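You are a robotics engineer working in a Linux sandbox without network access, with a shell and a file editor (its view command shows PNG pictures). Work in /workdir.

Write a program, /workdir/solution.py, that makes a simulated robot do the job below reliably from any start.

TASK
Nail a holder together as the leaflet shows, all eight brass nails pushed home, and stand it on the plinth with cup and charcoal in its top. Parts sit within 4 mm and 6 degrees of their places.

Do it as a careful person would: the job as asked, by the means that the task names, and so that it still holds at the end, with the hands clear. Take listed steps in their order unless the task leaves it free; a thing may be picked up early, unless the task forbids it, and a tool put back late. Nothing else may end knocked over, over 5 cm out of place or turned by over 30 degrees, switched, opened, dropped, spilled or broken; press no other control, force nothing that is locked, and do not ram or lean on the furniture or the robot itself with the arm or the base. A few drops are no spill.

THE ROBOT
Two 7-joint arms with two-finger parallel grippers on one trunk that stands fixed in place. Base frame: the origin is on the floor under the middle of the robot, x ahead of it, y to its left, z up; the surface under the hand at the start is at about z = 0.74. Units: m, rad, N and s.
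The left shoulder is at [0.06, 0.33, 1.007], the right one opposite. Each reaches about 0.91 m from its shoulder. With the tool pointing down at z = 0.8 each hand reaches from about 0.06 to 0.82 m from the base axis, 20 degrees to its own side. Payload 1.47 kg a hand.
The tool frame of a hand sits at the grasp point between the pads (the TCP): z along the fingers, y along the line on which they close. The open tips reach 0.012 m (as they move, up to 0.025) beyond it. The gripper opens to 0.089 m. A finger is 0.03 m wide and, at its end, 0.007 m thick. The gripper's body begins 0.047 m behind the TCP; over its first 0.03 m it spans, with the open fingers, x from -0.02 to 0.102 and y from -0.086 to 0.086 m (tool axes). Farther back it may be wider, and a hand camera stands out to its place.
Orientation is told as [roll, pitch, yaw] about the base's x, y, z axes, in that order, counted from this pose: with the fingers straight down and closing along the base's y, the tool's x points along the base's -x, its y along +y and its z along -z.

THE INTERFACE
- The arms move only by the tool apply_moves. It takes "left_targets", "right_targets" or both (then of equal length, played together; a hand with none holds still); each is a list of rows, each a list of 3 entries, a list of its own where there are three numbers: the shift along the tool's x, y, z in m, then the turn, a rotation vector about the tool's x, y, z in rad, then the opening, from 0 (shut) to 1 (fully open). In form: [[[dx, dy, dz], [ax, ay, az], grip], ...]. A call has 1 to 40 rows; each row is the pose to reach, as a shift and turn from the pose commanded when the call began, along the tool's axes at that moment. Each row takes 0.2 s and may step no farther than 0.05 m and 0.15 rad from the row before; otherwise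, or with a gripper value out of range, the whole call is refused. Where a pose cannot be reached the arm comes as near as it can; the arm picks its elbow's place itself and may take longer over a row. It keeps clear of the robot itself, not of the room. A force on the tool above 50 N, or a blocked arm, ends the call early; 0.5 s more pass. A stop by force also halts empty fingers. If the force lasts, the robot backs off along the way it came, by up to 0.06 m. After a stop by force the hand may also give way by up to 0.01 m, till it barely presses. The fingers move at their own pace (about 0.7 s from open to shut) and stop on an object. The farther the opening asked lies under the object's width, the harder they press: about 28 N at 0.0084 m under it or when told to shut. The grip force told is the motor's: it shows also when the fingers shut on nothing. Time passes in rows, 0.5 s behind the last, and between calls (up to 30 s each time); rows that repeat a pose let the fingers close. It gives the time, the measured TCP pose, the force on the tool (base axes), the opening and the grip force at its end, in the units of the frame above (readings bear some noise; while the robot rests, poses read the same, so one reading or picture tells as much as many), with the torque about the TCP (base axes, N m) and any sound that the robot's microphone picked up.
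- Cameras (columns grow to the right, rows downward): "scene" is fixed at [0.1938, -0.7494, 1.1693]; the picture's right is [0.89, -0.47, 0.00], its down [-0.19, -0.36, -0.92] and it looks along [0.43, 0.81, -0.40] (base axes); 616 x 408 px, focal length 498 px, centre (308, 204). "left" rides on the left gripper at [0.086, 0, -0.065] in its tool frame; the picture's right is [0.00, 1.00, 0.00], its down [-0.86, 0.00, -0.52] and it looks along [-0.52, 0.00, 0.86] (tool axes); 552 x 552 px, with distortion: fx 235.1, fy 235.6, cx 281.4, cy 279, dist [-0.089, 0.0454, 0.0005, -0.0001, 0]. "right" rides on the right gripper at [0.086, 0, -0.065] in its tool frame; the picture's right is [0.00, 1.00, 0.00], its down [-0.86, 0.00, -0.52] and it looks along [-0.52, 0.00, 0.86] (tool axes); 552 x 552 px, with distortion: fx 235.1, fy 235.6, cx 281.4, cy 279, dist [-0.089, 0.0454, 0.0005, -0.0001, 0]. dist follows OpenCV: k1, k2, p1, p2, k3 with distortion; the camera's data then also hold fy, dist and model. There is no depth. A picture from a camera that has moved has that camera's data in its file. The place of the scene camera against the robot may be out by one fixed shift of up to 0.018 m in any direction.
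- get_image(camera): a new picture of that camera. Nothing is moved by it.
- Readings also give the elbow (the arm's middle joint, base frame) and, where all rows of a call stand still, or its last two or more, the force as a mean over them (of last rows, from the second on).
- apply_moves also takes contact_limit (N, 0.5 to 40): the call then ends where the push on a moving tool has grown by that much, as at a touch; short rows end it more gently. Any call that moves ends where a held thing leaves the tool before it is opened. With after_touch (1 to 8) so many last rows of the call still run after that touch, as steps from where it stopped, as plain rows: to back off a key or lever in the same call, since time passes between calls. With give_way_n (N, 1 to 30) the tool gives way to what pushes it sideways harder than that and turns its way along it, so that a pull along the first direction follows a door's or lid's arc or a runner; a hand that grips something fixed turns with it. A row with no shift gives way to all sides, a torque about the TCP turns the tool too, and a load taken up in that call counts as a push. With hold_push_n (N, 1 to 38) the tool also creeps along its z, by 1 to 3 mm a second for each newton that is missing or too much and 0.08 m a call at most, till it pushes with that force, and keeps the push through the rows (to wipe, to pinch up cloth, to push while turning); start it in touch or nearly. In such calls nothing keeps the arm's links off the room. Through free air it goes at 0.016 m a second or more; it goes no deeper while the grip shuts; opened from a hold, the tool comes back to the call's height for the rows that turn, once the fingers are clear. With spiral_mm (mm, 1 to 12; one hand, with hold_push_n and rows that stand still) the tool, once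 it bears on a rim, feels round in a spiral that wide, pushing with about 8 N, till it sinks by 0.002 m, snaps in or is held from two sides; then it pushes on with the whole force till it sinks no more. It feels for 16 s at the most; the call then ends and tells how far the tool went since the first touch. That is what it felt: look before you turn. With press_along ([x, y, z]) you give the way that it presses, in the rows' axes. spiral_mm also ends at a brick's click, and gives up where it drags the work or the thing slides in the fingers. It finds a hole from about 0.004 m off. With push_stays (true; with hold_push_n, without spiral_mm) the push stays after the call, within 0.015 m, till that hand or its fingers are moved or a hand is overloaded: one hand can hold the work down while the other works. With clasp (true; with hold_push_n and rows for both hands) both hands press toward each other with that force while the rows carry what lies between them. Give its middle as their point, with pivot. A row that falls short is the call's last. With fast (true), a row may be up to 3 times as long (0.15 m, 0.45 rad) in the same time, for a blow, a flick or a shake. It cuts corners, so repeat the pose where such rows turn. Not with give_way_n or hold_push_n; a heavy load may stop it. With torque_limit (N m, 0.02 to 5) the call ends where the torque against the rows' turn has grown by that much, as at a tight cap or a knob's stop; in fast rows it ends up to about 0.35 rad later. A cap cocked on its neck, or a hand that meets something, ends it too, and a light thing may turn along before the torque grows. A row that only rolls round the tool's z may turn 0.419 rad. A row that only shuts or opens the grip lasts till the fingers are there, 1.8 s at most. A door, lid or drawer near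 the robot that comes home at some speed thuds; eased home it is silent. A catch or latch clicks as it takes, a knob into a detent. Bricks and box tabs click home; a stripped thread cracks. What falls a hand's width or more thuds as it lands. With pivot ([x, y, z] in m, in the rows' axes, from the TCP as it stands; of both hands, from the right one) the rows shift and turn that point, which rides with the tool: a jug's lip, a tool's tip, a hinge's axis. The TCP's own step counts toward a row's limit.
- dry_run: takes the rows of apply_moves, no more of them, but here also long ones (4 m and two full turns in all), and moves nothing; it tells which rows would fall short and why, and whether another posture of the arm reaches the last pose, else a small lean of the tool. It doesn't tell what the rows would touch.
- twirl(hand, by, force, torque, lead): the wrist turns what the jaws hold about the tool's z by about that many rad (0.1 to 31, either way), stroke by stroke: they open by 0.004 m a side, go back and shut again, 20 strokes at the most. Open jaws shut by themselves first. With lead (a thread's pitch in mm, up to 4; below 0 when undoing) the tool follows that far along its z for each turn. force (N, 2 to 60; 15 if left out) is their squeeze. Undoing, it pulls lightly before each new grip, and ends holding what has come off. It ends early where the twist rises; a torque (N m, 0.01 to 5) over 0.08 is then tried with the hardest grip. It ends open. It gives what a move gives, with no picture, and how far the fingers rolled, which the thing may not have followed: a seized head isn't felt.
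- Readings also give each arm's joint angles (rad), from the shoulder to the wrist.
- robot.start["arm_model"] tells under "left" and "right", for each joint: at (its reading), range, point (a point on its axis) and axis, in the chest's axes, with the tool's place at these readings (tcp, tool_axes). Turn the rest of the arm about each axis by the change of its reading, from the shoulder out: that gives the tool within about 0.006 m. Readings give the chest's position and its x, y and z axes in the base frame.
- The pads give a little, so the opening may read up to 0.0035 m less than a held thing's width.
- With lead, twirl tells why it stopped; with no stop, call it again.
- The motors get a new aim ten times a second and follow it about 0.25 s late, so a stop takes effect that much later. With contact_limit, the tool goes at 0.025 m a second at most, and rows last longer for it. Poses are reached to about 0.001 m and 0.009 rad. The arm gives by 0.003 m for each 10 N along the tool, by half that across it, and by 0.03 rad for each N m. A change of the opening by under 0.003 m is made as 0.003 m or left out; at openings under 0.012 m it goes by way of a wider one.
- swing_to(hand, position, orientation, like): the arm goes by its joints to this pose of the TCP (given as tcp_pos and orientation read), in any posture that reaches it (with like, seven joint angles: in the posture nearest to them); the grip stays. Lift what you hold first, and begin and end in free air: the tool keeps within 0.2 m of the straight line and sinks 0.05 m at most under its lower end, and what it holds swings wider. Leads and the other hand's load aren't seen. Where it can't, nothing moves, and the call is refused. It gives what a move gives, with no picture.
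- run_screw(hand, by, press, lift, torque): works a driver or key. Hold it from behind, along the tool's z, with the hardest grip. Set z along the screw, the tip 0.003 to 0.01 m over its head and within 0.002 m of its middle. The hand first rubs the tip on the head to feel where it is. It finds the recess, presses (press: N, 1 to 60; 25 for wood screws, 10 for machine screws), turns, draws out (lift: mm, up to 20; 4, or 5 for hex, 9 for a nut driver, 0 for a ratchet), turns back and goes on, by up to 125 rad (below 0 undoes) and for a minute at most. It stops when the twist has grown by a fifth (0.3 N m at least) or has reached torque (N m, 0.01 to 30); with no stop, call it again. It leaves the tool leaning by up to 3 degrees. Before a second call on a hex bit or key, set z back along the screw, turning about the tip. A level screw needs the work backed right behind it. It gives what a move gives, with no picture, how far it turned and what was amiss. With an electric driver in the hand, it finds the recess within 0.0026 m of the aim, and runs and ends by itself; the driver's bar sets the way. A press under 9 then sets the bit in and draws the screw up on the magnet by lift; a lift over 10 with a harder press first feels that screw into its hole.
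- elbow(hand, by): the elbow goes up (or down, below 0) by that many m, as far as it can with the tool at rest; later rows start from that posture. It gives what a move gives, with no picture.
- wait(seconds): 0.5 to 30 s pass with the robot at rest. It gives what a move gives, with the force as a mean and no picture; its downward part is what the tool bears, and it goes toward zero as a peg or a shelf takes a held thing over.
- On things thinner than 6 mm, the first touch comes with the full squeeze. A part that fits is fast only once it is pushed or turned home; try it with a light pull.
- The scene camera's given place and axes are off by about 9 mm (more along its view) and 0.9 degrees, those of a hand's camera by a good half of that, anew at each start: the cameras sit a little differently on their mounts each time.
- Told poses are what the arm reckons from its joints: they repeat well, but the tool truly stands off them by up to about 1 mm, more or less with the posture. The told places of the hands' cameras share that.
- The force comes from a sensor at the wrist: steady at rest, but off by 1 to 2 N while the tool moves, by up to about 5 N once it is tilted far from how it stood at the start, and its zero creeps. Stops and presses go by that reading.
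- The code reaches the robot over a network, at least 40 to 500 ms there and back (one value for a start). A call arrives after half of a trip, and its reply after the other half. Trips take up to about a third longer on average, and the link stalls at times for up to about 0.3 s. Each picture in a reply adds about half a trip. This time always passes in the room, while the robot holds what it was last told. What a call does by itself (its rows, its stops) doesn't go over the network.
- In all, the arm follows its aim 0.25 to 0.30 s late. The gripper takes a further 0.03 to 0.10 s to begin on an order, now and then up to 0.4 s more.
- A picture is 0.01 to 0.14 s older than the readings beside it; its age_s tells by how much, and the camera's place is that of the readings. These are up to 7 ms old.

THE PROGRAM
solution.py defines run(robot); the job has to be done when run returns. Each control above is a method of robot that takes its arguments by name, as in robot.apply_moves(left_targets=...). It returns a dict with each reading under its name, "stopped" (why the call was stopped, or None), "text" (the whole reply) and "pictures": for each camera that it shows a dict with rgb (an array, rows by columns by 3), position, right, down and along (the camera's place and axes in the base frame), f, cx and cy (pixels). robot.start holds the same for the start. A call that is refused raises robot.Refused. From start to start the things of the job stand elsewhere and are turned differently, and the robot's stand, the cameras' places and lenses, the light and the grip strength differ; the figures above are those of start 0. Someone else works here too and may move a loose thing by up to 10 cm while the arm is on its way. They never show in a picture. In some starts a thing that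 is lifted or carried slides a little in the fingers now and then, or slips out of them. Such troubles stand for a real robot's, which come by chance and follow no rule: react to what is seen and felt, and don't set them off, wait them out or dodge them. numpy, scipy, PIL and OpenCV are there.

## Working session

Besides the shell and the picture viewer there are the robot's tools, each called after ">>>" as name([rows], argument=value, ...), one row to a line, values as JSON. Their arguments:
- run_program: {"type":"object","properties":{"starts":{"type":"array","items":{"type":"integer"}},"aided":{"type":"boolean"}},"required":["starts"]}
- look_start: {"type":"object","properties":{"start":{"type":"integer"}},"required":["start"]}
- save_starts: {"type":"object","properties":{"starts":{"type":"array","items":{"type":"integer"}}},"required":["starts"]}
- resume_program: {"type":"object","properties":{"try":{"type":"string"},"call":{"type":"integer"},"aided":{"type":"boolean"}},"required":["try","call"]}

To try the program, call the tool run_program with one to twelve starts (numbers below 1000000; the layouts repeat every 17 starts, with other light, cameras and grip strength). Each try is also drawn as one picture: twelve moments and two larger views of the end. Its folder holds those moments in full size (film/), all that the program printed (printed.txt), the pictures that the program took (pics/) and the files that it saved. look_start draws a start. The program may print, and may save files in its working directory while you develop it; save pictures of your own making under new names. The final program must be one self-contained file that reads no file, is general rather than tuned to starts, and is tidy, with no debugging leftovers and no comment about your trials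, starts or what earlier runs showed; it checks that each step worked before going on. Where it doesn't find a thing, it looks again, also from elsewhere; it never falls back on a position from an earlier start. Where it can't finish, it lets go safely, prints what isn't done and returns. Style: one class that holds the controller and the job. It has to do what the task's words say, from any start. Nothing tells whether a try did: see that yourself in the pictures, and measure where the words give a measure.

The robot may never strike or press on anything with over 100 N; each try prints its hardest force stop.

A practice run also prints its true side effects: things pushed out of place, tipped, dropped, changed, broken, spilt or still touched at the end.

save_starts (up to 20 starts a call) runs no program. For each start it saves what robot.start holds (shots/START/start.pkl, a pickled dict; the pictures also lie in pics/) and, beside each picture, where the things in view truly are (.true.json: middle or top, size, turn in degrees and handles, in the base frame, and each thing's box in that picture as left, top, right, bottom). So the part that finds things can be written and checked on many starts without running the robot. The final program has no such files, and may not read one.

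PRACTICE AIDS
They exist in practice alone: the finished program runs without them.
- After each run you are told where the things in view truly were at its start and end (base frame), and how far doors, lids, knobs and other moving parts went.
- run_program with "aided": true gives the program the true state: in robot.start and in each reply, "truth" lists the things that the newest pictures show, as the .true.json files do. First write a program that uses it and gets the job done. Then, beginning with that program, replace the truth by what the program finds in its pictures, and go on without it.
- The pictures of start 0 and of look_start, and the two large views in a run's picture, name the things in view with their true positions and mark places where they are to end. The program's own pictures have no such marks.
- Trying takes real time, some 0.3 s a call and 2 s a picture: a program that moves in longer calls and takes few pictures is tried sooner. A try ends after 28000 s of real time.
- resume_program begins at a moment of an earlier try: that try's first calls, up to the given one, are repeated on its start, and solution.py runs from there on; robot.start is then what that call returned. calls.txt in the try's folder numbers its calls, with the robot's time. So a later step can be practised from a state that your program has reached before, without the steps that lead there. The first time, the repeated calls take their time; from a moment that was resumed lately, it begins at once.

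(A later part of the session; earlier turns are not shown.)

```bash
cd /workdir && python3 dev/build.py final && wc -l solution.py && diff solution.py tmp/final_043.py && echo same && python3 -m py_compile solution.py && grep -n -i -E "open\(|pickle|truth|debug|hook|np\.save|imwrite|start [0-9]|trial|earlier run" solution.py | head -30; grep -n "^class \|^def \|^import\|^from" solution.py
```

```text
built 2425
unused: []
unknown attrs: []
2425 solution.py
same
631:            trial = SimpleNamespace(**{**vars(view), "camera": camera(view, change)})
632:            index = visible_edges(trial, samples, now, solids_at(shape, now) + list(around))
634:                found.append((view, index) + find_edges(trial, carry(now, samples.points[index]),
1:import contextlib
2:import functools
3:import itertools
4:import warnings
5:from types import SimpleNamespace
7:import cv2
8:import numpy as np
9:from scipy.linalg import orth
10:from scipy.ndimage import distance_transform_edt, map_coordinates
11:from scipy.optimize import differential_evolution
12:from scipy.sparse.csgraph import dijkstra
13:from scipy.spatial import ConvexHull
14:from scipy.spatial.distance import cdist
15:from scipy.spatial.transform import Rotation
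26:def shift(x=0.0, y=0.0, z=0.0):
32:def at_mm(x=0.0, y=0.0, z=0.0):
36:def turn(x=0.0, y=0.0, z=0.0):
42:def turn_between(a, b):
46:def inverse(pose):
53:def rotvec(pose):
57:def carry(pose, points):
61:def placed(pose, position):
67:def heading(pose):
71:def norm(v):
75:def unit(v):
79:def dot(a, b):
83:def wrap(angle):
87:def apart(a, b):
92:def close(a, b, distance, angle):
101:def arm_from(model, chest):
109:def hinge(arm, joint, angles):
118:def each(motions, point):
122:def forward(arm, postures):
129:def longest(arm):
133:def overreach(arm, pose):
139:def angle_about(axis, a, b):
143:def two_hinges(first, second, a, b, branch):
152:def postures_for(arm, pose, count=180):
180:def convex(corners):
193:def box(x, y, z):
197:def ring(outline, face):
206:def filling(shape):
211:def union(*shapes):
218:def joined(*parts):
227:def solids_at(shape, pose):
232:def moved(shape, pose):
237:def edge_samples(shape, spacing=3 * MM):
247:def hidden(eye, points, solids):
258:def grown(solids, margin):
262:def gap_to(points, solids):
270:def core_of(shape):
277:def tip_reach(width):
282:def hand_shape(width, margin=0.0):
297:def whole_hand(width_mm):
304:def filled(corners):
311:def hand_probes(width_mm):
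340:def half_width(x):
344:def half_depth(x):
348:def slab(outline, low, high, fillings):
359:def panel_shape(end, half, horn, notch, narrow, wide):
367:def jig_shape():
393:def plinth_shape():
402:def cup_shape():
415:def circle(radius, count):
419:def mouths(outline, *poses):
490:def project(view, points, camera=None):
503:def sample(image, pixels):
508:def free_of_hand(view, margin):
519:def rays_of(view, pixels):
526:def in_sight(view, points, solids=()):
534:def visible_edges(view, samples, pose, solids):
541:def edges_shown(views, shape, pose, around):
547:def find_edges(view, points, along, reach):
569:def solve(misfit, weights, spread, tolerance, start):
582:def nudge(change):
586:def nudged(pose, change, frame=None):
592:def told_camera(picture):
598:def make_view(picture, mount, correction, width, margin):
611:def fit_pose(views, shape, pose, spread, around=(), reaches=(5, 3, 2, 1.5), frame=None, calibrate=False):
644:def best_fit(views, shape, pose, spread, around, frame, steps):
659:def ground_grid(low, high, cell):
663:def at_height(grid, z):
667:def grain_at(views, grid, z):
682:def search(views, shape, rest, low, high, yaws, count, cell=2.5 * MM):
708:def jig_in(view, guess, far, yaws):
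718:def calibrated(views, jig):
741:def edge_planes(view, items):
757:def edge_cloud(views, planes, items, low, high):
774:def air_at(points, items):
779:def poses_from(rotations, positions):
785:def frames_on(points, directions, count, chance):
793:def search_fallen(views, shape, items, low, high, chance):
835:def weighed_fit(views, shape, pose, spread, items, trust):
848:def yellowness(tone):
852:def surface(grid, solids):
863:def brass_spots(views, solids, low, high):
890:def brass_at(view, point):
897:def patch_of(view, points, radius, solids=()):
922:def nail_cover(patch, pose, blur):
930:def likeness(patches, pose, blur=0.0):
939:def fit_nail(patches, guesses, spread, frame=None):
957:def fit_loose_nail(patches, guesses, spread):
973:def patches_at(views, spot, solids):
988:def resting_nail(views, spot, solids, rests, tilt=0):
996:def small_and_yellow(view):
1003:def fallen_nail(views, spot, solids, chance):
1026:def hole_in(view, mouth):
1038:def grips_at(frame, width, opening, leans=(0,), cost=0.0, strain=3.0, release=None, rise=0, play=None):
1052:def both_ways(*angles):
1056:def edge_grips(place, depth):
1062:def face_panel_grips():
1066:def body_grips(place):
1072:def trough_grips():
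1076:def wall_grips():
1083:def cup_grips():
1088:def grips_round(spans, beyond):
1095:def panel_grips(half, xs, place=np.eye(4)):
1103:def tube_grips(depth):
1110:def shank_grips():
1116:def head_grips():
1122:def point_grips():
1128:def rim_grips():
1140:def kind_of(shape, rest=np.eye(4), period=360, flips=False, grips=(), more=(), first=(), between=()):
1193:class Trouble(Exception):
1197:class NoWay(Trouble):
1201:def thing(name, shape, pose):
1206:def hand_at(pose, width):
1210:def solids_of(items):
1214:def gaps(points, items):
1224:def clearance(poses, width, items, load=None):
1233:def ways_out(poses):
1238:def access(poses, width, items):
1243:def sure(grip):
1248:def can_pass(first, second):
1253:def squeeze(room):
1258:def sits(item, pose, slack=4 * MM):
1264:class Job:
2423:def run(robot):
```

```bash
cd /workdir && ls runs | tail -15; cat dev/G; grep -n -i "setback\|sits charcoal\|no free way\|stopped" runs/043_start259/printed.txt | head -30
```

```text
041_start267
041_start284
042_start240
043_start246
043_start247
043_start251
043_start252
043_start253
043_start254
043_start255
043_start256
043_start257
043_start258
043_start259
043_start274
#!/bin/bash
# summary lines: G run from to width
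awk -v a=${2:-0} -v b=${3:-9999} '{n=substr($1,2)+0} n>=a && n<=b' /workdir/runs/$1/log.txt | grep -v "  \. \|STATE" | sed 's/ by \[/ by[/; s/\([0-9]\.[0-9][0-9]\)[0-9]*/\1/g' | cut -c1-${4:-150}
1:Setback: the right arm finds no free way.
2:Setback: the right arm finds no free way.
3:Setback: the right arm finds no free way.
4:Setback: the right arm was stopped on its way.
```

```bash
cd /workdir && grep -n -i "setback\|sits charcoal\|no free way\|stopped\|trouble" runs/043_start259/log.txt | cut -c1-200 | head -30; tail -5 runs/043_start259/log.txt | cut -c1-200; ls runs/043_start259 | head -20
```

```text
63:#37 90s   . move l <[481.8 131.7 836.4] [0 0.1 -175.3]> e [0.4 -0.4 7.9] F [0.2 0 0.2] w 7.6 28.2 stopped in row 15 (left hand): CONTACT
90:#56 126s   . move l <[482.2 55.8 836.6] [-0.1 -0.1 175.3]> e [0.3 -0.3 7.7] F [-0.4 0.4 0.7] w 7.6 27.9 stopped in row 13 (left hand): CONTACT
117:#74 155s   . move l <[457.8 93.6 844.9] [-0.1 4 179.7]> e [0.5 -0.7 7.1] F [-0.3 0 0] w 81.3 28.5 stopped in row 11 (left hand): CONTACT
131:#82 177s   . move r <[446.7 -180.4 765] [0.1 -0 116.8]> e [-0.2 -0.3 3.1] F [-0.4 0.1 0.3] w 7.6 0.1 stopped in row 9 (right hand): CONTACT
154:#102 215s   . move l <[431.6 67.2 876.1] [0.4 -3.3 -0.3]> e [-0.5 0.4 8.3] F [-0.1 0.1 0.6] w 8.7 27.6 stopped in row 21 (left hand): CONTACT
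165:#108 223s   . move l <[430.3 59.9 869.2] [0.4 -3.3 -0.3]> e [-0.6 0.1 8.2] F [-0.2 -0.1 0.1] w 8.7 28.1 stopped in row 6 (left hand): CONTACT
174:#113 229s   . move l <[430.8 59.8 863.9] [0.4 -3.3 -0.3]> e [-0.1 -0 2.9] F [0 0 0.5] w 8.7 27.6 stopped in row 4 (left hand): CONTACT
188:#122 245s   . move l <[430.8 60 864.3] [-0.1 -3.1 -0.3]> e [-0.2 -0.2 5.2] F [-0.2 0 0.8] w 0 21.4 stopped in row 26 (left hand): CONTACT
212:#135 271s   . move r <[518.4 -183 765.2] [0 -0.1 47.9]> e [0.6 0 2.8] F [0 0.2 0.1] w 8.7 0 stopped in row 10 (right hand): CONTACT
236:#156 309s   . move l <[430.2 120.3 874.6] [1.2 3.5 179.8]> e [-0.8 -0.6 7.8] F [0.1 0.3 0.9] w 8.7 27.9 stopped in row 22 (left hand): CONTACT
247:#162 317s   . move l <[427.6 129 866.6] [1.7 3.3 179.8]> e [-0.6 -0.3 7.2] F [0 0.3 0.9] w 8.7 28.2 stopped in row 8 (left hand): CONTACT
254:#166 323s   . move l <[429 129.8 864.2] [1.6 3.3 179.9]> e [-0.4 0 4.7] F [0 0.6 1.6] w 8.7 27.6 stopped in row 12 (left hand): CONTACT
261:#170 328s   . move l <[428.6 130 861.7] [1.7 3.5 179.8]> e [-0.8 0.2 2.2] F [0.4 -0.2 0.9] w 8.7 27.9 stopped in row 3 (left hand): CONTACT
273:#178 342s   . move l <[429.5 128.7 865.1] [0.1 3.7 179.7]> e [-1.2 -0.3 6.2] F [-0.1 0.3 1.1] w 0 21.9 stopped in row 25 (left hand): CONTACT
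296:#190 368s   . move r <[435.9 -255.3 765.3] [0 0.1 -68.3]> e [0.2 -0.1 3.4] F [-0.2 0.3 0.4] w 7.6 0 stopped in row 10 (right hand): CONTACT
320:#211 405s   . move l <[529.6 58.7 881.5] [0.1 3.6 180]> e [-0.9 -0.8 8.4] F [0 0.3 0.8] w 8.7 28 stopped in row 20 (left hand): CONTACT
331:#217 414s   . move l <[529.9 51.9 875.8] [0.1 3.6 180]> e [-0.3 -0.5 9.3] F [0.3 0.4 1.1] w 8.7 27.6 stopped in row 6 (left hand): CONTACT
342:#223 422s   . move l <[530.2 52.1 869.3] [0.2 3.7 -180]> e [0 -0.3 2.8] F [0.3 0.2 0.9] w 8.7 27.9 stopped in row 4 (left hand): CONTACT
358:#233 439s   . move l <[529.4 52.9 870.3] [0.1 3.7 180]> e [0.3 0.5 5.3] F [-0.5 0.6 1.2] w 0 22.5 stopped in row 26 (left hand): CONTACT
383:#246 468s   . move r <[455.5 -220 765] [0.2 0.2 168.2]> e [0.3 0.4 2.4] F [-0.2 0.5 0.4] w 7.2 0 stopped in row 10 (right hand): CONTACT
408:#268 504s   . move l <[529.5 129.2 881.8] [0 3.3 179.8]> e [-0.4 -0.3 8.3] F [-0.4 0.3 0.7] w 8.7 27.9 stopped in row 21 (left hand): CONTACT
419:#274 512s   . move l <[529.6 136.9 875.5] [0.4 3.1 179.8]> e [-0.3 -0.2 8.7] F [0.1 0.4 -0.1] w 8.7 28.4 stopped in row 6 (left hand): CONTACT
430:#280 520s   . move l <[529.9 136.8 868.9] [0.5 3.3 179.8]> e [0 -0.3 2.1] F [0.1 0.7 0.7] w 8.7 28 stopped in row 3 (left hand): CONTACT
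444:#289 536s   . move l <[529.2 136.2 869.9] [0.1 3.5 179.8]> e [-0.3 -0.4 4.7] F [0.1 0.4 0.9] w 0 21 stopped in row 27 (left hand): CONTACT
501:#328 634s   . move r <[483.1 -16.8 828.1] [0.5 -0 -175.7]> e [0.1 -0.3 5.2] F [0.1 -0.2 0] w 7.6 28.2 stopped in row 16 (right hand): CONTACT
528:#346 663s   . move l <[457.7 -56.2 845] [-0.1 4 179.9]> e [0.4 -0.7 6.9] F [0.1 0.3 0.6] w 81.3 28 stopped in row 12 (left hand): CONTACT
544:#356 686s   . move r <[522.5 -213.9 765.1] [0.1 -0.1 132.2]> e [0.2 0.4 3.2] F [0.1 0.1 0.5] w 8.7 0.2 stopped in row 9 (right hand): CONTACT
571:#380 728s   . move l <[428.8 -81.6 875.5] [1.7 3.6 -180]> e [-0.4 -0.1 8] F [-0.2 0 0.6] w 8.7 28.3 stopped in row 22 (left hand): CONTACT
582:#386 738s   . move l <[429.5 -88.8 865] [1.1 3.4 179.9]> e [-0.1 -0.4 4.5] F [0.4 0 0.6] w 8.7 28.3 stopped in row 12 (left hand): CONTACT
589:#390 743s   . move l <[429.3 -88.1 862.6] [1.1 3.4 179.9]> e [-0.3 0.3 2.1] F [0.3 0 0.5] w 8.7 27.9 stopped in row 3 (left hand): CONTACT
#698 1320s refit charcoal 0.8394 <[308.6 43 876] [-0.2 -7.2 170.4]> by [3.3913 5.5547 -0.4594] [1.4036 7.1242 -1.192]
#698 1320s === STATE 698 after lay the charcoal in the cup
#699 1323s   . swing r <[420 -300.8 960] [-0.3 -0.1 134.9]> e [0 -0.8 0] F [-0.4 0.1 0.1] w 88.9 0 q [0 -0.4 0 2.4 0 1.1 0.9]
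#700 1325s   . move l <[419.8 299.7 959.5] [-0 0.2 -89.9]> e [-0.2 -0.3 -0.5] F [-0.1 0.4 -0.2] w 88.9 0.1
#701 1326s   . move r <[420.4 -300.4 960.1] [-0.2 -0.1 135]> e [0.4 -0.4 0.1] F [-0.1 -0.2 0] w 88.9 0.1
calls.txt
film
film.png
log.txt
p000.pkl
p001.pkl
p002.pkl
p003.pkl
p004.pkl
p005.pkl
p006.pkl
p007.pkl
p008.pkl
p009.pkl
p010.pkl
p011.pkl
p012.pkl
p013.pkl
p014.pkl
p015.pkl
```

```bash
cd /workdir && sed -n 1,25p solution.py && sed -n 1264,1620p solution.py
```

```text
import contextlib
import functools
import itertools
import warnings
from types import SimpleNamespace

import cv2
import numpy as np
from scipy.linalg import orth
from scipy.ndimage import distance_transform_edt, map_coordinates
from scipy.optimize import differential_evolution
from scipy.sparse.csgraph import dijkstra
from scipy.spatial import ConvexHull
from scipy.spatial.distance import cdist
from scipy.spatial.transform import Rotation

MM = 0.001
DEG = np.pi / 180
LEFT, RIGHT = "left", "right"
OTHER = {LEFT: RIGHT, RIGHT: LEFT}
SIDE = {LEFT: 1, RIGHT: -1}


# Poses are 4 x 4 matrices.

class Job:
    """The controller of the two arms, and the job that they do."""

    def __init__(self, robot):
        self.robot = robot
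        self.mishaps = Trouble, robot.Refused, ValueError, LookupError
        self.readings = dict(robot.start)
        chest = shift(*self.readings["chest position"])
        chest[:3, :3] = Rotation.from_matrix(np.transpose(self.readings["chest axes"])).as_matrix()
        self.arm = {hand: arm_from(self.readings["arm_model"][hand], chest) for hand in OTHER}
        self.aim = {hand: self.measured(hand) for hand in OTHER}
        self.opening = {hand: WIDE_OPEN for hand in OTHER}
        self.mounts = {hand: [] for hand in OTHER}
        self.correction = {hand: None for hand in OTHER}
        self.load = {hand: None for hand in OTHER}
        self.things = {}
        self.nails_seen, self.nails_left = 0, 2 * len(HOLES)
        self.standing, self.snapped, self.taken_from = None, False, np.eye(4)
        self.chance, self.variety = np.random.default_rng(0), 0
        self.note("table", box((-2000, 2000), (-2000, 2000), (-500, 0)), shift(z=TABLE_TOP))

    # Readings

    def measured(self, hand):
        pose = np.eye(4)
        pose[:3, :3] = Rotation.from_euler("xyz", self.readings[hand + "_orientation"]).as_matrix()
        return placed(pose @ DOWN, self.readings[hand + "_tcp_pos"])

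    def joints(self, hand):
        return np.array(self.readings[hand + "_joint angles"])

    def width(self, hand):
        return self.readings[hand + "_width"]

    def force(self, hand):
        return np.array(self.readings[hand + "_force"])

    # What is where

    def note(self, name, shape, pose):
        self.things[name] = thing(name, shape, pose)
        return self.things[name]

    def others(self, *names):
        return [item for name, item in self.things.items() if name not in names and not item.lost]

    def loose_nails(self):
        return [item for item in self.others() if item.shape is NAIL]

    def bulk(self, hand, pose=None):
        """A hand, its load and its arm as things, where they are or at another pose."""
        posture = self.joints(hand) if pose is None else self.plan(hand, [pose])[1]
        pose, load = self.aim[hand] if pose is None else pose, self.load[hand]
        items = [hand_at(pose, self.width(hand))] + ([thing(load.name, load.shape, pose @ load.pose)] if load else [])
        if posture is not None:
            _, (elbow,), (wrist,) = forward(self.arm[hand], posture)
            items += [thing("arm", LIMB, placed(turn_between([0, 0, 1], unit(elbow - end)), end))
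                      for end in (wrist, self.arm[hand].point[0])]
        return items

    def room(self, hand, poses, width=None):
        """The room round a hand and its load at each pose. The other arm counts as thicker than it is."""
        width, load = width or self.width(hand), self.load[hand]
        return np.minimum(clearance(poses, width, self.others(), load),
                          clearance(poses, width, self.bulk(OTHER[hand]), load) - 15 * MM)

    # Planning

    def cheapest(self, options, judge=lambda option: 0):
        """Of (cost, option) pairs, the best option once the judge's cost is added. After trouble, chance has a say."""
        best, least = None, np.inf
        costs = np.array([cost for cost, _ in options]) + self.chance.uniform(0, self.variety ** 0.75, len(options))
        for i in np.argsort(costs):
            if costs[i] + 0.15 >= least:
                break
            cost = costs[i] + judge(options[i][1])
            if cost < least:
                best, least = options[i][1], cost
        return best

    def awkwardness(self, hand, postures):
        """A cost of postures: near joint limits, stretched, twisted, with a low elbow or near something."""
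        arm = self.arm[hand]
        tool, elbow, wrist = forward(arm, postures)
        spare = np.minimum(postures - arm.range[:, 0], arm.range[:, 1] - postures)
        stretch = norm(wrist - arm.point[0])
        room = gaps(np.stack([elbow * part + wrist * (1 - part) for part in (0, 0.4, 1)], 1), self.others()).min(1)
        cost = (12 * (np.maximum(0.5 - spare, 0) ** 2).sum(1) + 0.3 * postures[:, 2] ** 2 + 0.25 * postures[:, 4] ** 2
                + 40 * np.maximum(stretch - longest(arm) + 0.03, 0) + 60 * np.maximum(0.37 - stretch, 0) ** 2
                + 1.5 * np.maximum(-postures[:, 5], 0) + 10 * np.maximum(arm.point[0, 2] + 0.08 - elbow[:, 2], 0))
        across = norm((np.stack([wrist, each(tool, (0, 0, -0.22))]) - self.arm[OTHER[hand]].point[0])[..., :2]).min(0)
        possible = ((spare.min(1) > 0.1) & (stretch < longest(arm) - 4 * MM) & (stretch > 0.19)
                    & (room > 0.065) & (across > 0.25))
        return np.where(possible, cost, np.inf)

    def plan(self, hand, poses, near=None, haste=0.03):
        """The cost of going through poses that lie close together, and the posture to begin with."""
        later, later_cost = None, None
        for pose in poses[::-1]:
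            postures = postures_for(self.arm[hand], pose, 360)
            cost = self.awkwardness(hand, postures) if len(postures) else np.zeros(0)
            postures, cost = postures[cost < np.inf], cost[cost < np.inf] / len(poses)
            if not len(postures):
                return np.inf, None
            if later is not None:
                jump = cdist(postures, later, "sqeuclidean")
                cost = cost + np.where(jump < 2.5, 0.5 * jump + later_cost, np.inf).min(1)
            later, later_cost = postures, cost
        later_cost = later_cost + haste * ((later - (self.joints(hand) if near is None else near)) ** 2).sum(1)
        return later_cost.min(), later[later_cost.argmin()]

    def swing_is_clear(self, hand, needed, start, end):
        parts = np.linspace(0, 1, 7 + int(8 * abs(end - start).max()))
        poses, elbows, wrists = forward(self.arm[hand], start + parts[:, None] * (end - start))
        path, forearm = poses[:, :3, 3], np.linspace(wrists, elbows, 4)
        return (cdist(path, np.linspace(path[0], path[-1])).min(1).max() < 0.19
                and path[:, 2].min() > path[[0, -1], 2].min() - 0.045
                and gaps(forearm, self.others() + self.bulk(OTHER[hand])).min() > 0.06
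                and self.room(hand, poses).min() > needed)

    def stop_between(self, hand, start, goal, scatter):
        """A posture, chosen by chance, that has the hand over the straight way from one posture to another."""
        arm, part = self.arm[hand], self.chance.uniform(-0.25, 1.25, 1).clip(0, 1)
        posture = start + part * (goal - start) + self.chance.normal(0, scatter, 7)
        first, last, pose = forward(arm, [start, goal, posture])[0]
        place = (first + part * (last - first))[:3, 3]
        home = unit(arm.point[0, :2] - place[:2])
        offset = np.r_[home * self.chance.normal(0.1, 0.2), self.chance.uniform(0, 0.6)] * (0.15 + scatter)
        found = self.plan(hand, [placed(pose, place + offset)], posture, 2)[1]
        return posture if found is None else found

    def hazard(self, hand, places):
        """What a way through places costs by the metre: with a load, more when it is high or not over the table."""
        if not self.load[hand]:
            return 1
        beyond = self.things["jig"].pose[0, 3] + TABLE[0, 0] + 0.08 - places[..., 0]
        return 1 + 30 * beyond.clip(0) + 8 * (places[..., 2] - TABLE_TOP).clip(0)

    def route(self, hand, goal):
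        """The postures by way of which an arm best gets to the goal, clear of everything."""
        arm, stops = self.arm[hand], np.array([self.joints(hand), goal])
        ends = forward(arm, stops)[0]
        needed = np.clip(self.room(hand, ends).min(), 8 * MM, AIR) - 6 * MM
        hindmost = min(ends[:, 0, 3].min() - 0.02, 0.25)
        clear = functools.lru_cache(None)(lambda i, j: self.swing_is_clear(hand, needed, stops[i], stops[j]))
        if clear(0, 1) and (not self.load[hand] or norm(stops[1] - stops[0]) < 1.5):
            return []
        for scatter in (0.05, 0.25, 0.35, 0.45):
            more = np.array([self.stop_between(hand, *stops[:2], scatter) for _ in range(50)])
            poses = forward(arm, more)[0]
            good = (self.awkwardness(hand, more) < 12) & (self.room(hand, poses) > AIR) & (poses[:, 0, 3] > hindmost)
            stops = np.vstack([stops, more[good]])
            swings = np.linspace(stops[:, None], stops[None], 5)
            places = forward(arm, swings.reshape(-1, 7))[0][:, :3, 3].reshape(swings.shape[:3] + (3,))
            lengths = norm(np.diff(places, axis=0)) + 0.02 * norm(swings[1] - swings[0])
            costs = 0.1 + (lengths * self.hazard(hand, (places[1:] + places[:-1]) / 2)).sum(0)
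            for _ in range(200):
                path, before = [1], dijkstra(costs, indices=0, return_predecessors=True)[1]
                while path[0]:
                    path.insert(0, before[path[0]])
                blocked = [leg for leg in zip(path, path[1:]) if not clear(*leg)]
                if not blocked:
                    return stops[path[1:-1]]
                costs[tuple(np.transpose(blocked))] += 1000
        raise NoWay(f"the {hand} arm finds no free way")

    def clear_of(self, hand, pose, wanted=AIR, least=0.0, opening=None):
        """The nearest pose with the room wanted that a straight way, gone with the opening, joins to a pose."""
        if not least and self.room(hand, [pose])[0] > wanted:
            return pose
        up, back, home = np.array([0, 0, 1]), -pose[:3, 2], unit(self.arm[hand].point[0] - pose[:3, 3])
        distances, options = np.arange(0, 0.2, 0.005), []
        direct = (up, back) if self.load[hand] or back[2] > STEEP else (back,)
        any_way = up, back, up + back, up + home, back + home, home, up + (0, SIDE[hand], 0)
        for direction in direct if least else any_way:
            poses = [shift(*unit(direction) * far) @ pose for far in distances]
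            room = self.room(hand, poses)
            passage = self.room(hand, poses, opening) if opening else room
            passage = np.minimum(passage, 4 * passage)
            loss = np.maximum.accumulate(np.minimum(np.maximum.accumulate(passage), 10 * MM) - passage).clip(0)
            cost = (20 * distances + (loss + (wanted + 3 * MM - room).clip(0) / 3 + (least - distances).clip(0)) / MM
                    + 200 * (room < 9 * MM))
            options.append((cost.min() + 0.7 * bool(options), poses[cost.argmin()]))
        return self.cheapest(options, lambda option: 9 * (self.plan(hand, [option, pose])[0] == np.inf))

    # Moving

    def swing(self, hand, pose, posture, splits=3):
        """Goes to a pose by the joints. A way that the robot refuses is gone in parts, the shortest ones by feel."""
        angles = Rotation.from_matrix((pose @ DOWN)[:3, :3]).as_euler("xyz")
        try:
            self.readings.update(self.robot.swing_to(hand=hand, position=pose[:3, 3].tolist(),
                                                     orientation=angles.tolist(), like=posture.tolist()))
        except self.robot.Refused:
            middle = (self.joints(hand) + posture) / 2
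            if splits:
                self.swing(hand, forward(self.arm[hand], middle)[0][0], middle, splits - 1)
                self.swing(hand, pose, posture, splits - 1)
            else:
                self.move(hand, pose, contact_limit=8)
        self.aim[hand] = pose
        if self.readings["stopped"] or not close(self.measured(hand), pose, 5 * MM, 0.05):
            self.readings.update(self.robot.wait(seconds=1))
            self.aim[hand] = self.measured(hand)
            self.check_holds()
            raise Trouble(f"the {hand} arm was stopped on its way")
        self.check_holds()

    def withdraw(self, hand, wanted=AIR):
        pose = self.clear_of(hand, self.aim[hand], wanted)
        if pose is not self.aim[hand]:
            self.move(hand, pose, **{"contact_limit": 15} if self.room(hand, [self.aim[hand]])[0] < 5 * MM else {})

    def travel(self, hand, pose, *onward):
        """Takes a hand through free air to a pose, in a posture that also suits the poses onward."""
        if close(self.aim[hand], pose, 0.04, 0.5):
            room = self.room(hand, np.linspace(self.aim[hand], pose, 9))
            if room.min() > room[[0, -1]].min() - MM:
                self.move(hand, pose)
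                return
        self.withdraw(hand)
        gate = self.clear_of(hand, pose)
        cost, posture = self.plan(hand, [gate, pose, *onward])
        if cost == np.inf or clearance([pose], self.width(hand), self.bulk(OTHER[hand]), self.load[hand])[0] < 0:
            raise NoWay(f"a pose is out of the {hand} arm's reach")
        stops = self.route(hand, posture)
        while len(stops):
            self.swing(hand, forward(self.arm[hand], stops)[0][0], stops[0])
            stops = stops[1:] if abs(self.joints(hand) - stops[0]).max() < 0.2 else self.route(hand, posture)
        self.swing(hand, gate, posture)
        if gate is not pose:
            self.move(hand, pose)

    def move(self, hand, pose, creep=0.0, step=1.2 * MM, **options):
        """Moves a hand straight to a pose, the last stretch in short steps. Tells whether nothing stopped it."""
        start = self.aim[hand]
        change = inverse(start) @ pose
        way, angle = change[:3, 3], rotvec(change)
        slow = min(1.0, creep / max(norm(way), 1e-6))
        brisk = int(np.ceil((1 - slow) * max(norm(angle) / 0.1, norm(way) / 0.02, 0.5)))
        gentle = min(int(np.ceil(slow * max(norm(way) / step, norm(angle) / 0.03, 0.5))), 40 - brisk)
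        parts = np.r_[np.linspace(0, 1 - slow, brisk + 1)[1:], np.linspace(1 - slow, 1, gentle + 1)[1:]]
        rows = [[(way * part).tolist(), (angle * part).tolist(), self.opening[hand] / WIDE_OPEN] for part in parts]
        self.readings.update(self.robot.apply_moves(**{hand + "_targets": rows}, **options))
        self.aim[hand] = pose
        self.snapped |= "snap" in self.readings["text"]
        arrived = (not self.readings["stopped"]
                   and close(self.measured(hand), pose, (15 + 1.5 * norm(self.force(hand))) * MM, 0.1))
        if not arrived:
            got = np.clip((inverse(start) @ self.measured(hand))[:3, 3] @ way / max(way @ way, 1e-12), 0, 1)
            on_line = start @ nudge(got * np.r_[way, angle])
            self.aim[hand] = on_line if close(on_line, self.measured(hand), 3 * MM, 0.03) else self.measured(hand)
        self.check_holds()
        return arrived

    def press(self, hand, goal, most):
        """Pushes straight toward a pose till it is reached or the force is at its most, and eases off.

        The arm sags sideways under the load, which is made up for step by step. Gives the distance that was left.
        """
        idle, way = self.force(hand), unit((goal - self.aim[hand])[:3, 3])
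        self.move(hand, goal, 1, 0.8 * MM, contact_limit=3)
        for _ in range(30):
            missing = (goal - self.measured(hand))[:3, 3]
            if missing @ way < 0.5 * MM or (idle - self.force(hand)) @ way > (min(most, 23) if self.snapped else most):
                break
            self.move(hand, shift(*missing + (3 * MM - missing @ way) * way) @ self.aim[hand], 1)
        self.move(hand, shift(*-(missing @ way) * way) @ goal, 1, 2 * MM)
        return missing @ way

    def set_fingers(self, hand, width):
        width = float(np.clip(width, 0, WIDE_OPEN))
        if width != self.opening[hand]:
            self.opening[hand] = width
            self.move(hand, self.aim[hand])
        return self.width(hand)

    def check_holds(self):
        for hand, load in self.load.items():
            if load and self.width(hand) < self.opening[hand] + MM:
                self.load[hand] = None
                if not self.load[OTHER[hand]]:
                    self.note(load.name, load.shape, self.aim[hand] @ load.pose).lost = True
                raise Trouble(f"the {load.name} slipped out of the {hand} hand")

    # Seeing

    def picture(self, hand):
        picture = self.robot.get_image(camera=hand)["pictures"][hand]
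        self.mounts[hand].append(inverse(self.measured(hand)) @ told_camera(picture))
        mount = np.mean(self.mounts[hand], 0)
        mount[:3, :3] = Rotation.from_matrix(mount[:3, :3]).as_matrix()
        correction, margin = (np.eye(4), 8 * MM) if self.correction[hand] is None else (self.correction[hand], 2.5 * MM)
        view = make_view(picture, mount, correction, self.width(hand), margin)
        view.hand = hand
        view.partner = solids_of([hand_at(self.measured(OTHER[hand]), self.width(OTHER[hand]))])
        return view

    def look(self, hand, point, distance, yaw, along=(0, 0, -1)):
        """Takes a picture of a point, looking about along a direction, with the hand turned about to the yaw."""
        def fault(pose):
            ray = point - carry(pose, EYE)
            return (15 * abs(norm(ray) - distance) + norm((unit(ray) - along) * (1.4, 1.4, 5)) ** 2
                    + 12 * (1 - unit(ray) @ pose[:3, :3] @ SIGHT))

        def judge(pose):
            if self.room(hand, [pose])[0] < 12 * MM:
                return np.inf
            return self.plan(hand, [pose])[0] + 3 * hidden(carry(pose, EYE), point + AROUND, screens).mean()

        screens = [planes for planes in solids_of(self.others() + self.bulk(OTHER[hand])[:1])
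                   if gap_to(point[None], [planes])[0] > 6 * MM]
        (x, y), options = unit(point[:2] - self.arm[hand].point[0, :2]), []
        for angle, lean, farther in itertools.product(np.arange(-180, 180, 30) * DEG,
                                                      np.arange(0, 61, 12) * DEG, (0, 0.025, 0.05, 0.09, 0.16)):
            pose = turn(y * lean, -x * lean) @ turn(z=yaw + angle) @ DOWN
            pose = placed(pose, point - pose[:3, :3] @ (SIGHT * (distance + farther) + EYE))
            options.append((0.5 * lean + abs(angle) + fault(pose), pose))
        pose = self.cheapest(options, judge)
        if pose is None:
            raise NoWay(f"the {hand} hand can't look there")
        self.travel(hand, pose)
        return self.picture(hand)

    def make_way(self, hand, work):
        """Takes a hand to its own side of where its partner is going to work, unless it is there."""
        def nuisance(pose, bulk):
            room = min(clearance([pose], self.width(hand), avoid, self.load[hand])[0],
                       clearance(partner_poses, WIDE_OPEN, bulk).min())
            return max(0.08 - room, 0) + max(0.05 - SIDE[hand] * (pose[1, 3] - work[1, 3]), 0)

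        def judge(pose):
            if self.room(hand, [pose])[0] < AIR:
                return np.inf
            return self.plan(hand, [pose], haste=0.2)[0] + 500 * nuisance(pose, self.bulk(hand, pose))

        partner_poses = work, shift(z=0.08) @ work
        avoid = [item for pose in partner_poses for item in self.bulk(OTHER[hand], pose)]
        if nuisance(self.aim[hand], self.bulk(hand)):
            places = (0.42, 0.17, 0.22), (0.42, 0.3, 0.22), (0.4, 0.45, 0.25), (0.33, 0.58, 0.27), (0.25, 0.72, 0.36)
            pose = self.cheapest([(4 * y, shift(x, SIDE[hand] * y, TABLE_TOP + z) @ turn(z=yaw * DEG) @ DOWN)
                                  for yaw in range(0, 360, 45) for x, y, z in places], judge)
            if pose is not None:
                self.travel(hand, pose)

    # Finding

    def find_jig(self):
        view = self.picture(LEFT)
        for point in ((0.55, 0.1), (0.65, 0.25), (0.45, -0.05), None):
            guess = search([view], JIG, shift(z=TABLE_TOP), (0.3, -0.3),
                           (0.9, 0.45), np.arange(-30, 31, 2) * DEG, 1, 4 * MM)[0][1]
            if jig_in(view, guess, 0.02, np.arange(-2, 3) * DEG)[1] > 0.45:
                return guess
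            if point:
                view = self.look(LEFT, np.r_[point, TABLE_TOP], 0.42, 0)
        raise Trouble("the jig isn't to be seen")
```

```bash
cd /workdir && grep -n -i "sits charcoal\|no free way\|was stopped\|trouble" runs/043_start259/log.txt | cut -c1-200 | head -30; dev/G 043_start259 670 710 170
```

```text
996:#644 1191s TROUBLE the right arm finds no free way 
997:#644 1191s === STATE 644 trouble
1000:#645 1205s TROUBLE the right arm finds no free way 
1001:#645 1205s === STATE 645 trouble
1037:#652 1226s TROUBLE the right arm finds no free way 
1038:#652 1226s === STATE 652 trouble
1079:#661 1251s TROUBLE the right arm was stopped on its way 
1080:#661 1251s === STATE 661 trouble
1131:#698 1320s sits charcoal 0.2279 <[-0.2 -0.4 -0.1] [0 -0 0]>
#674 1274s refit cup 0.77 <[304.5 37.9 926.7] [-0.2 -0.2 172.3]> by[0.41 0.01 -0.00] [0.11 0.24 -0.36]
#674 1274s refit holder 0.77 <[304.5 37.5 835.9] [76.3 -89.9 -84.3]> by[-0.12 -0.22 0.53] [-0.04 -0.02 -0.10]
#680 1287s refit holder 0.77 <[304.5 37.6 835.8] [51.4 -89.9 -59.3]> by[-0.03 0.09 -0.12] [-0.01 0.04 -0.01]
#680 1287s sits cup 0.76 <[-0.6 -1 0.8] [0.2 0.2 -0.1]>
#680 1287s === STEP lay the charcoal in the cup
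#680 1287s fetch charcoal right 1.7 g6 right 2.7 g6
#683 1293s refit charcoal 0.82 <[300.6 -400 746.7] [-0 -0 171.3]> by[-1.22 0.26 -1.46] [0.05 0.01 3.52]
#691 1309s refit charcoal 0.90 <[304.6 38.1 928.3] [-0.1 1.3 171.5]> by[-0.21 0.15 0.01] [0.13 0.95 0.16]
#691 1309s refit cup 0.78 <[304.8 37.5 864.2] [0.1 0.1 171.8]> by[-0.38 -0.88 0.96] [0.02 0.02 -0.16]
#698 1320s refit cup 0.81 <[305 37.1 864.1] [0.1 0.1 171.6]> by[0.12 -0.43 -0.06] [-0.00 -0.00 -0.13]
#698 1320s sits charcoal 0.22 <[-0.2 -0.4 -0.1] [0 -0 0]>
#698 1320s refit charcoal 0.83 <[308.6 43 876] [-0.2 -7.2 170.4]> by[3.39 5.55 -0.45] [1.40 7.12 -1.19]
```

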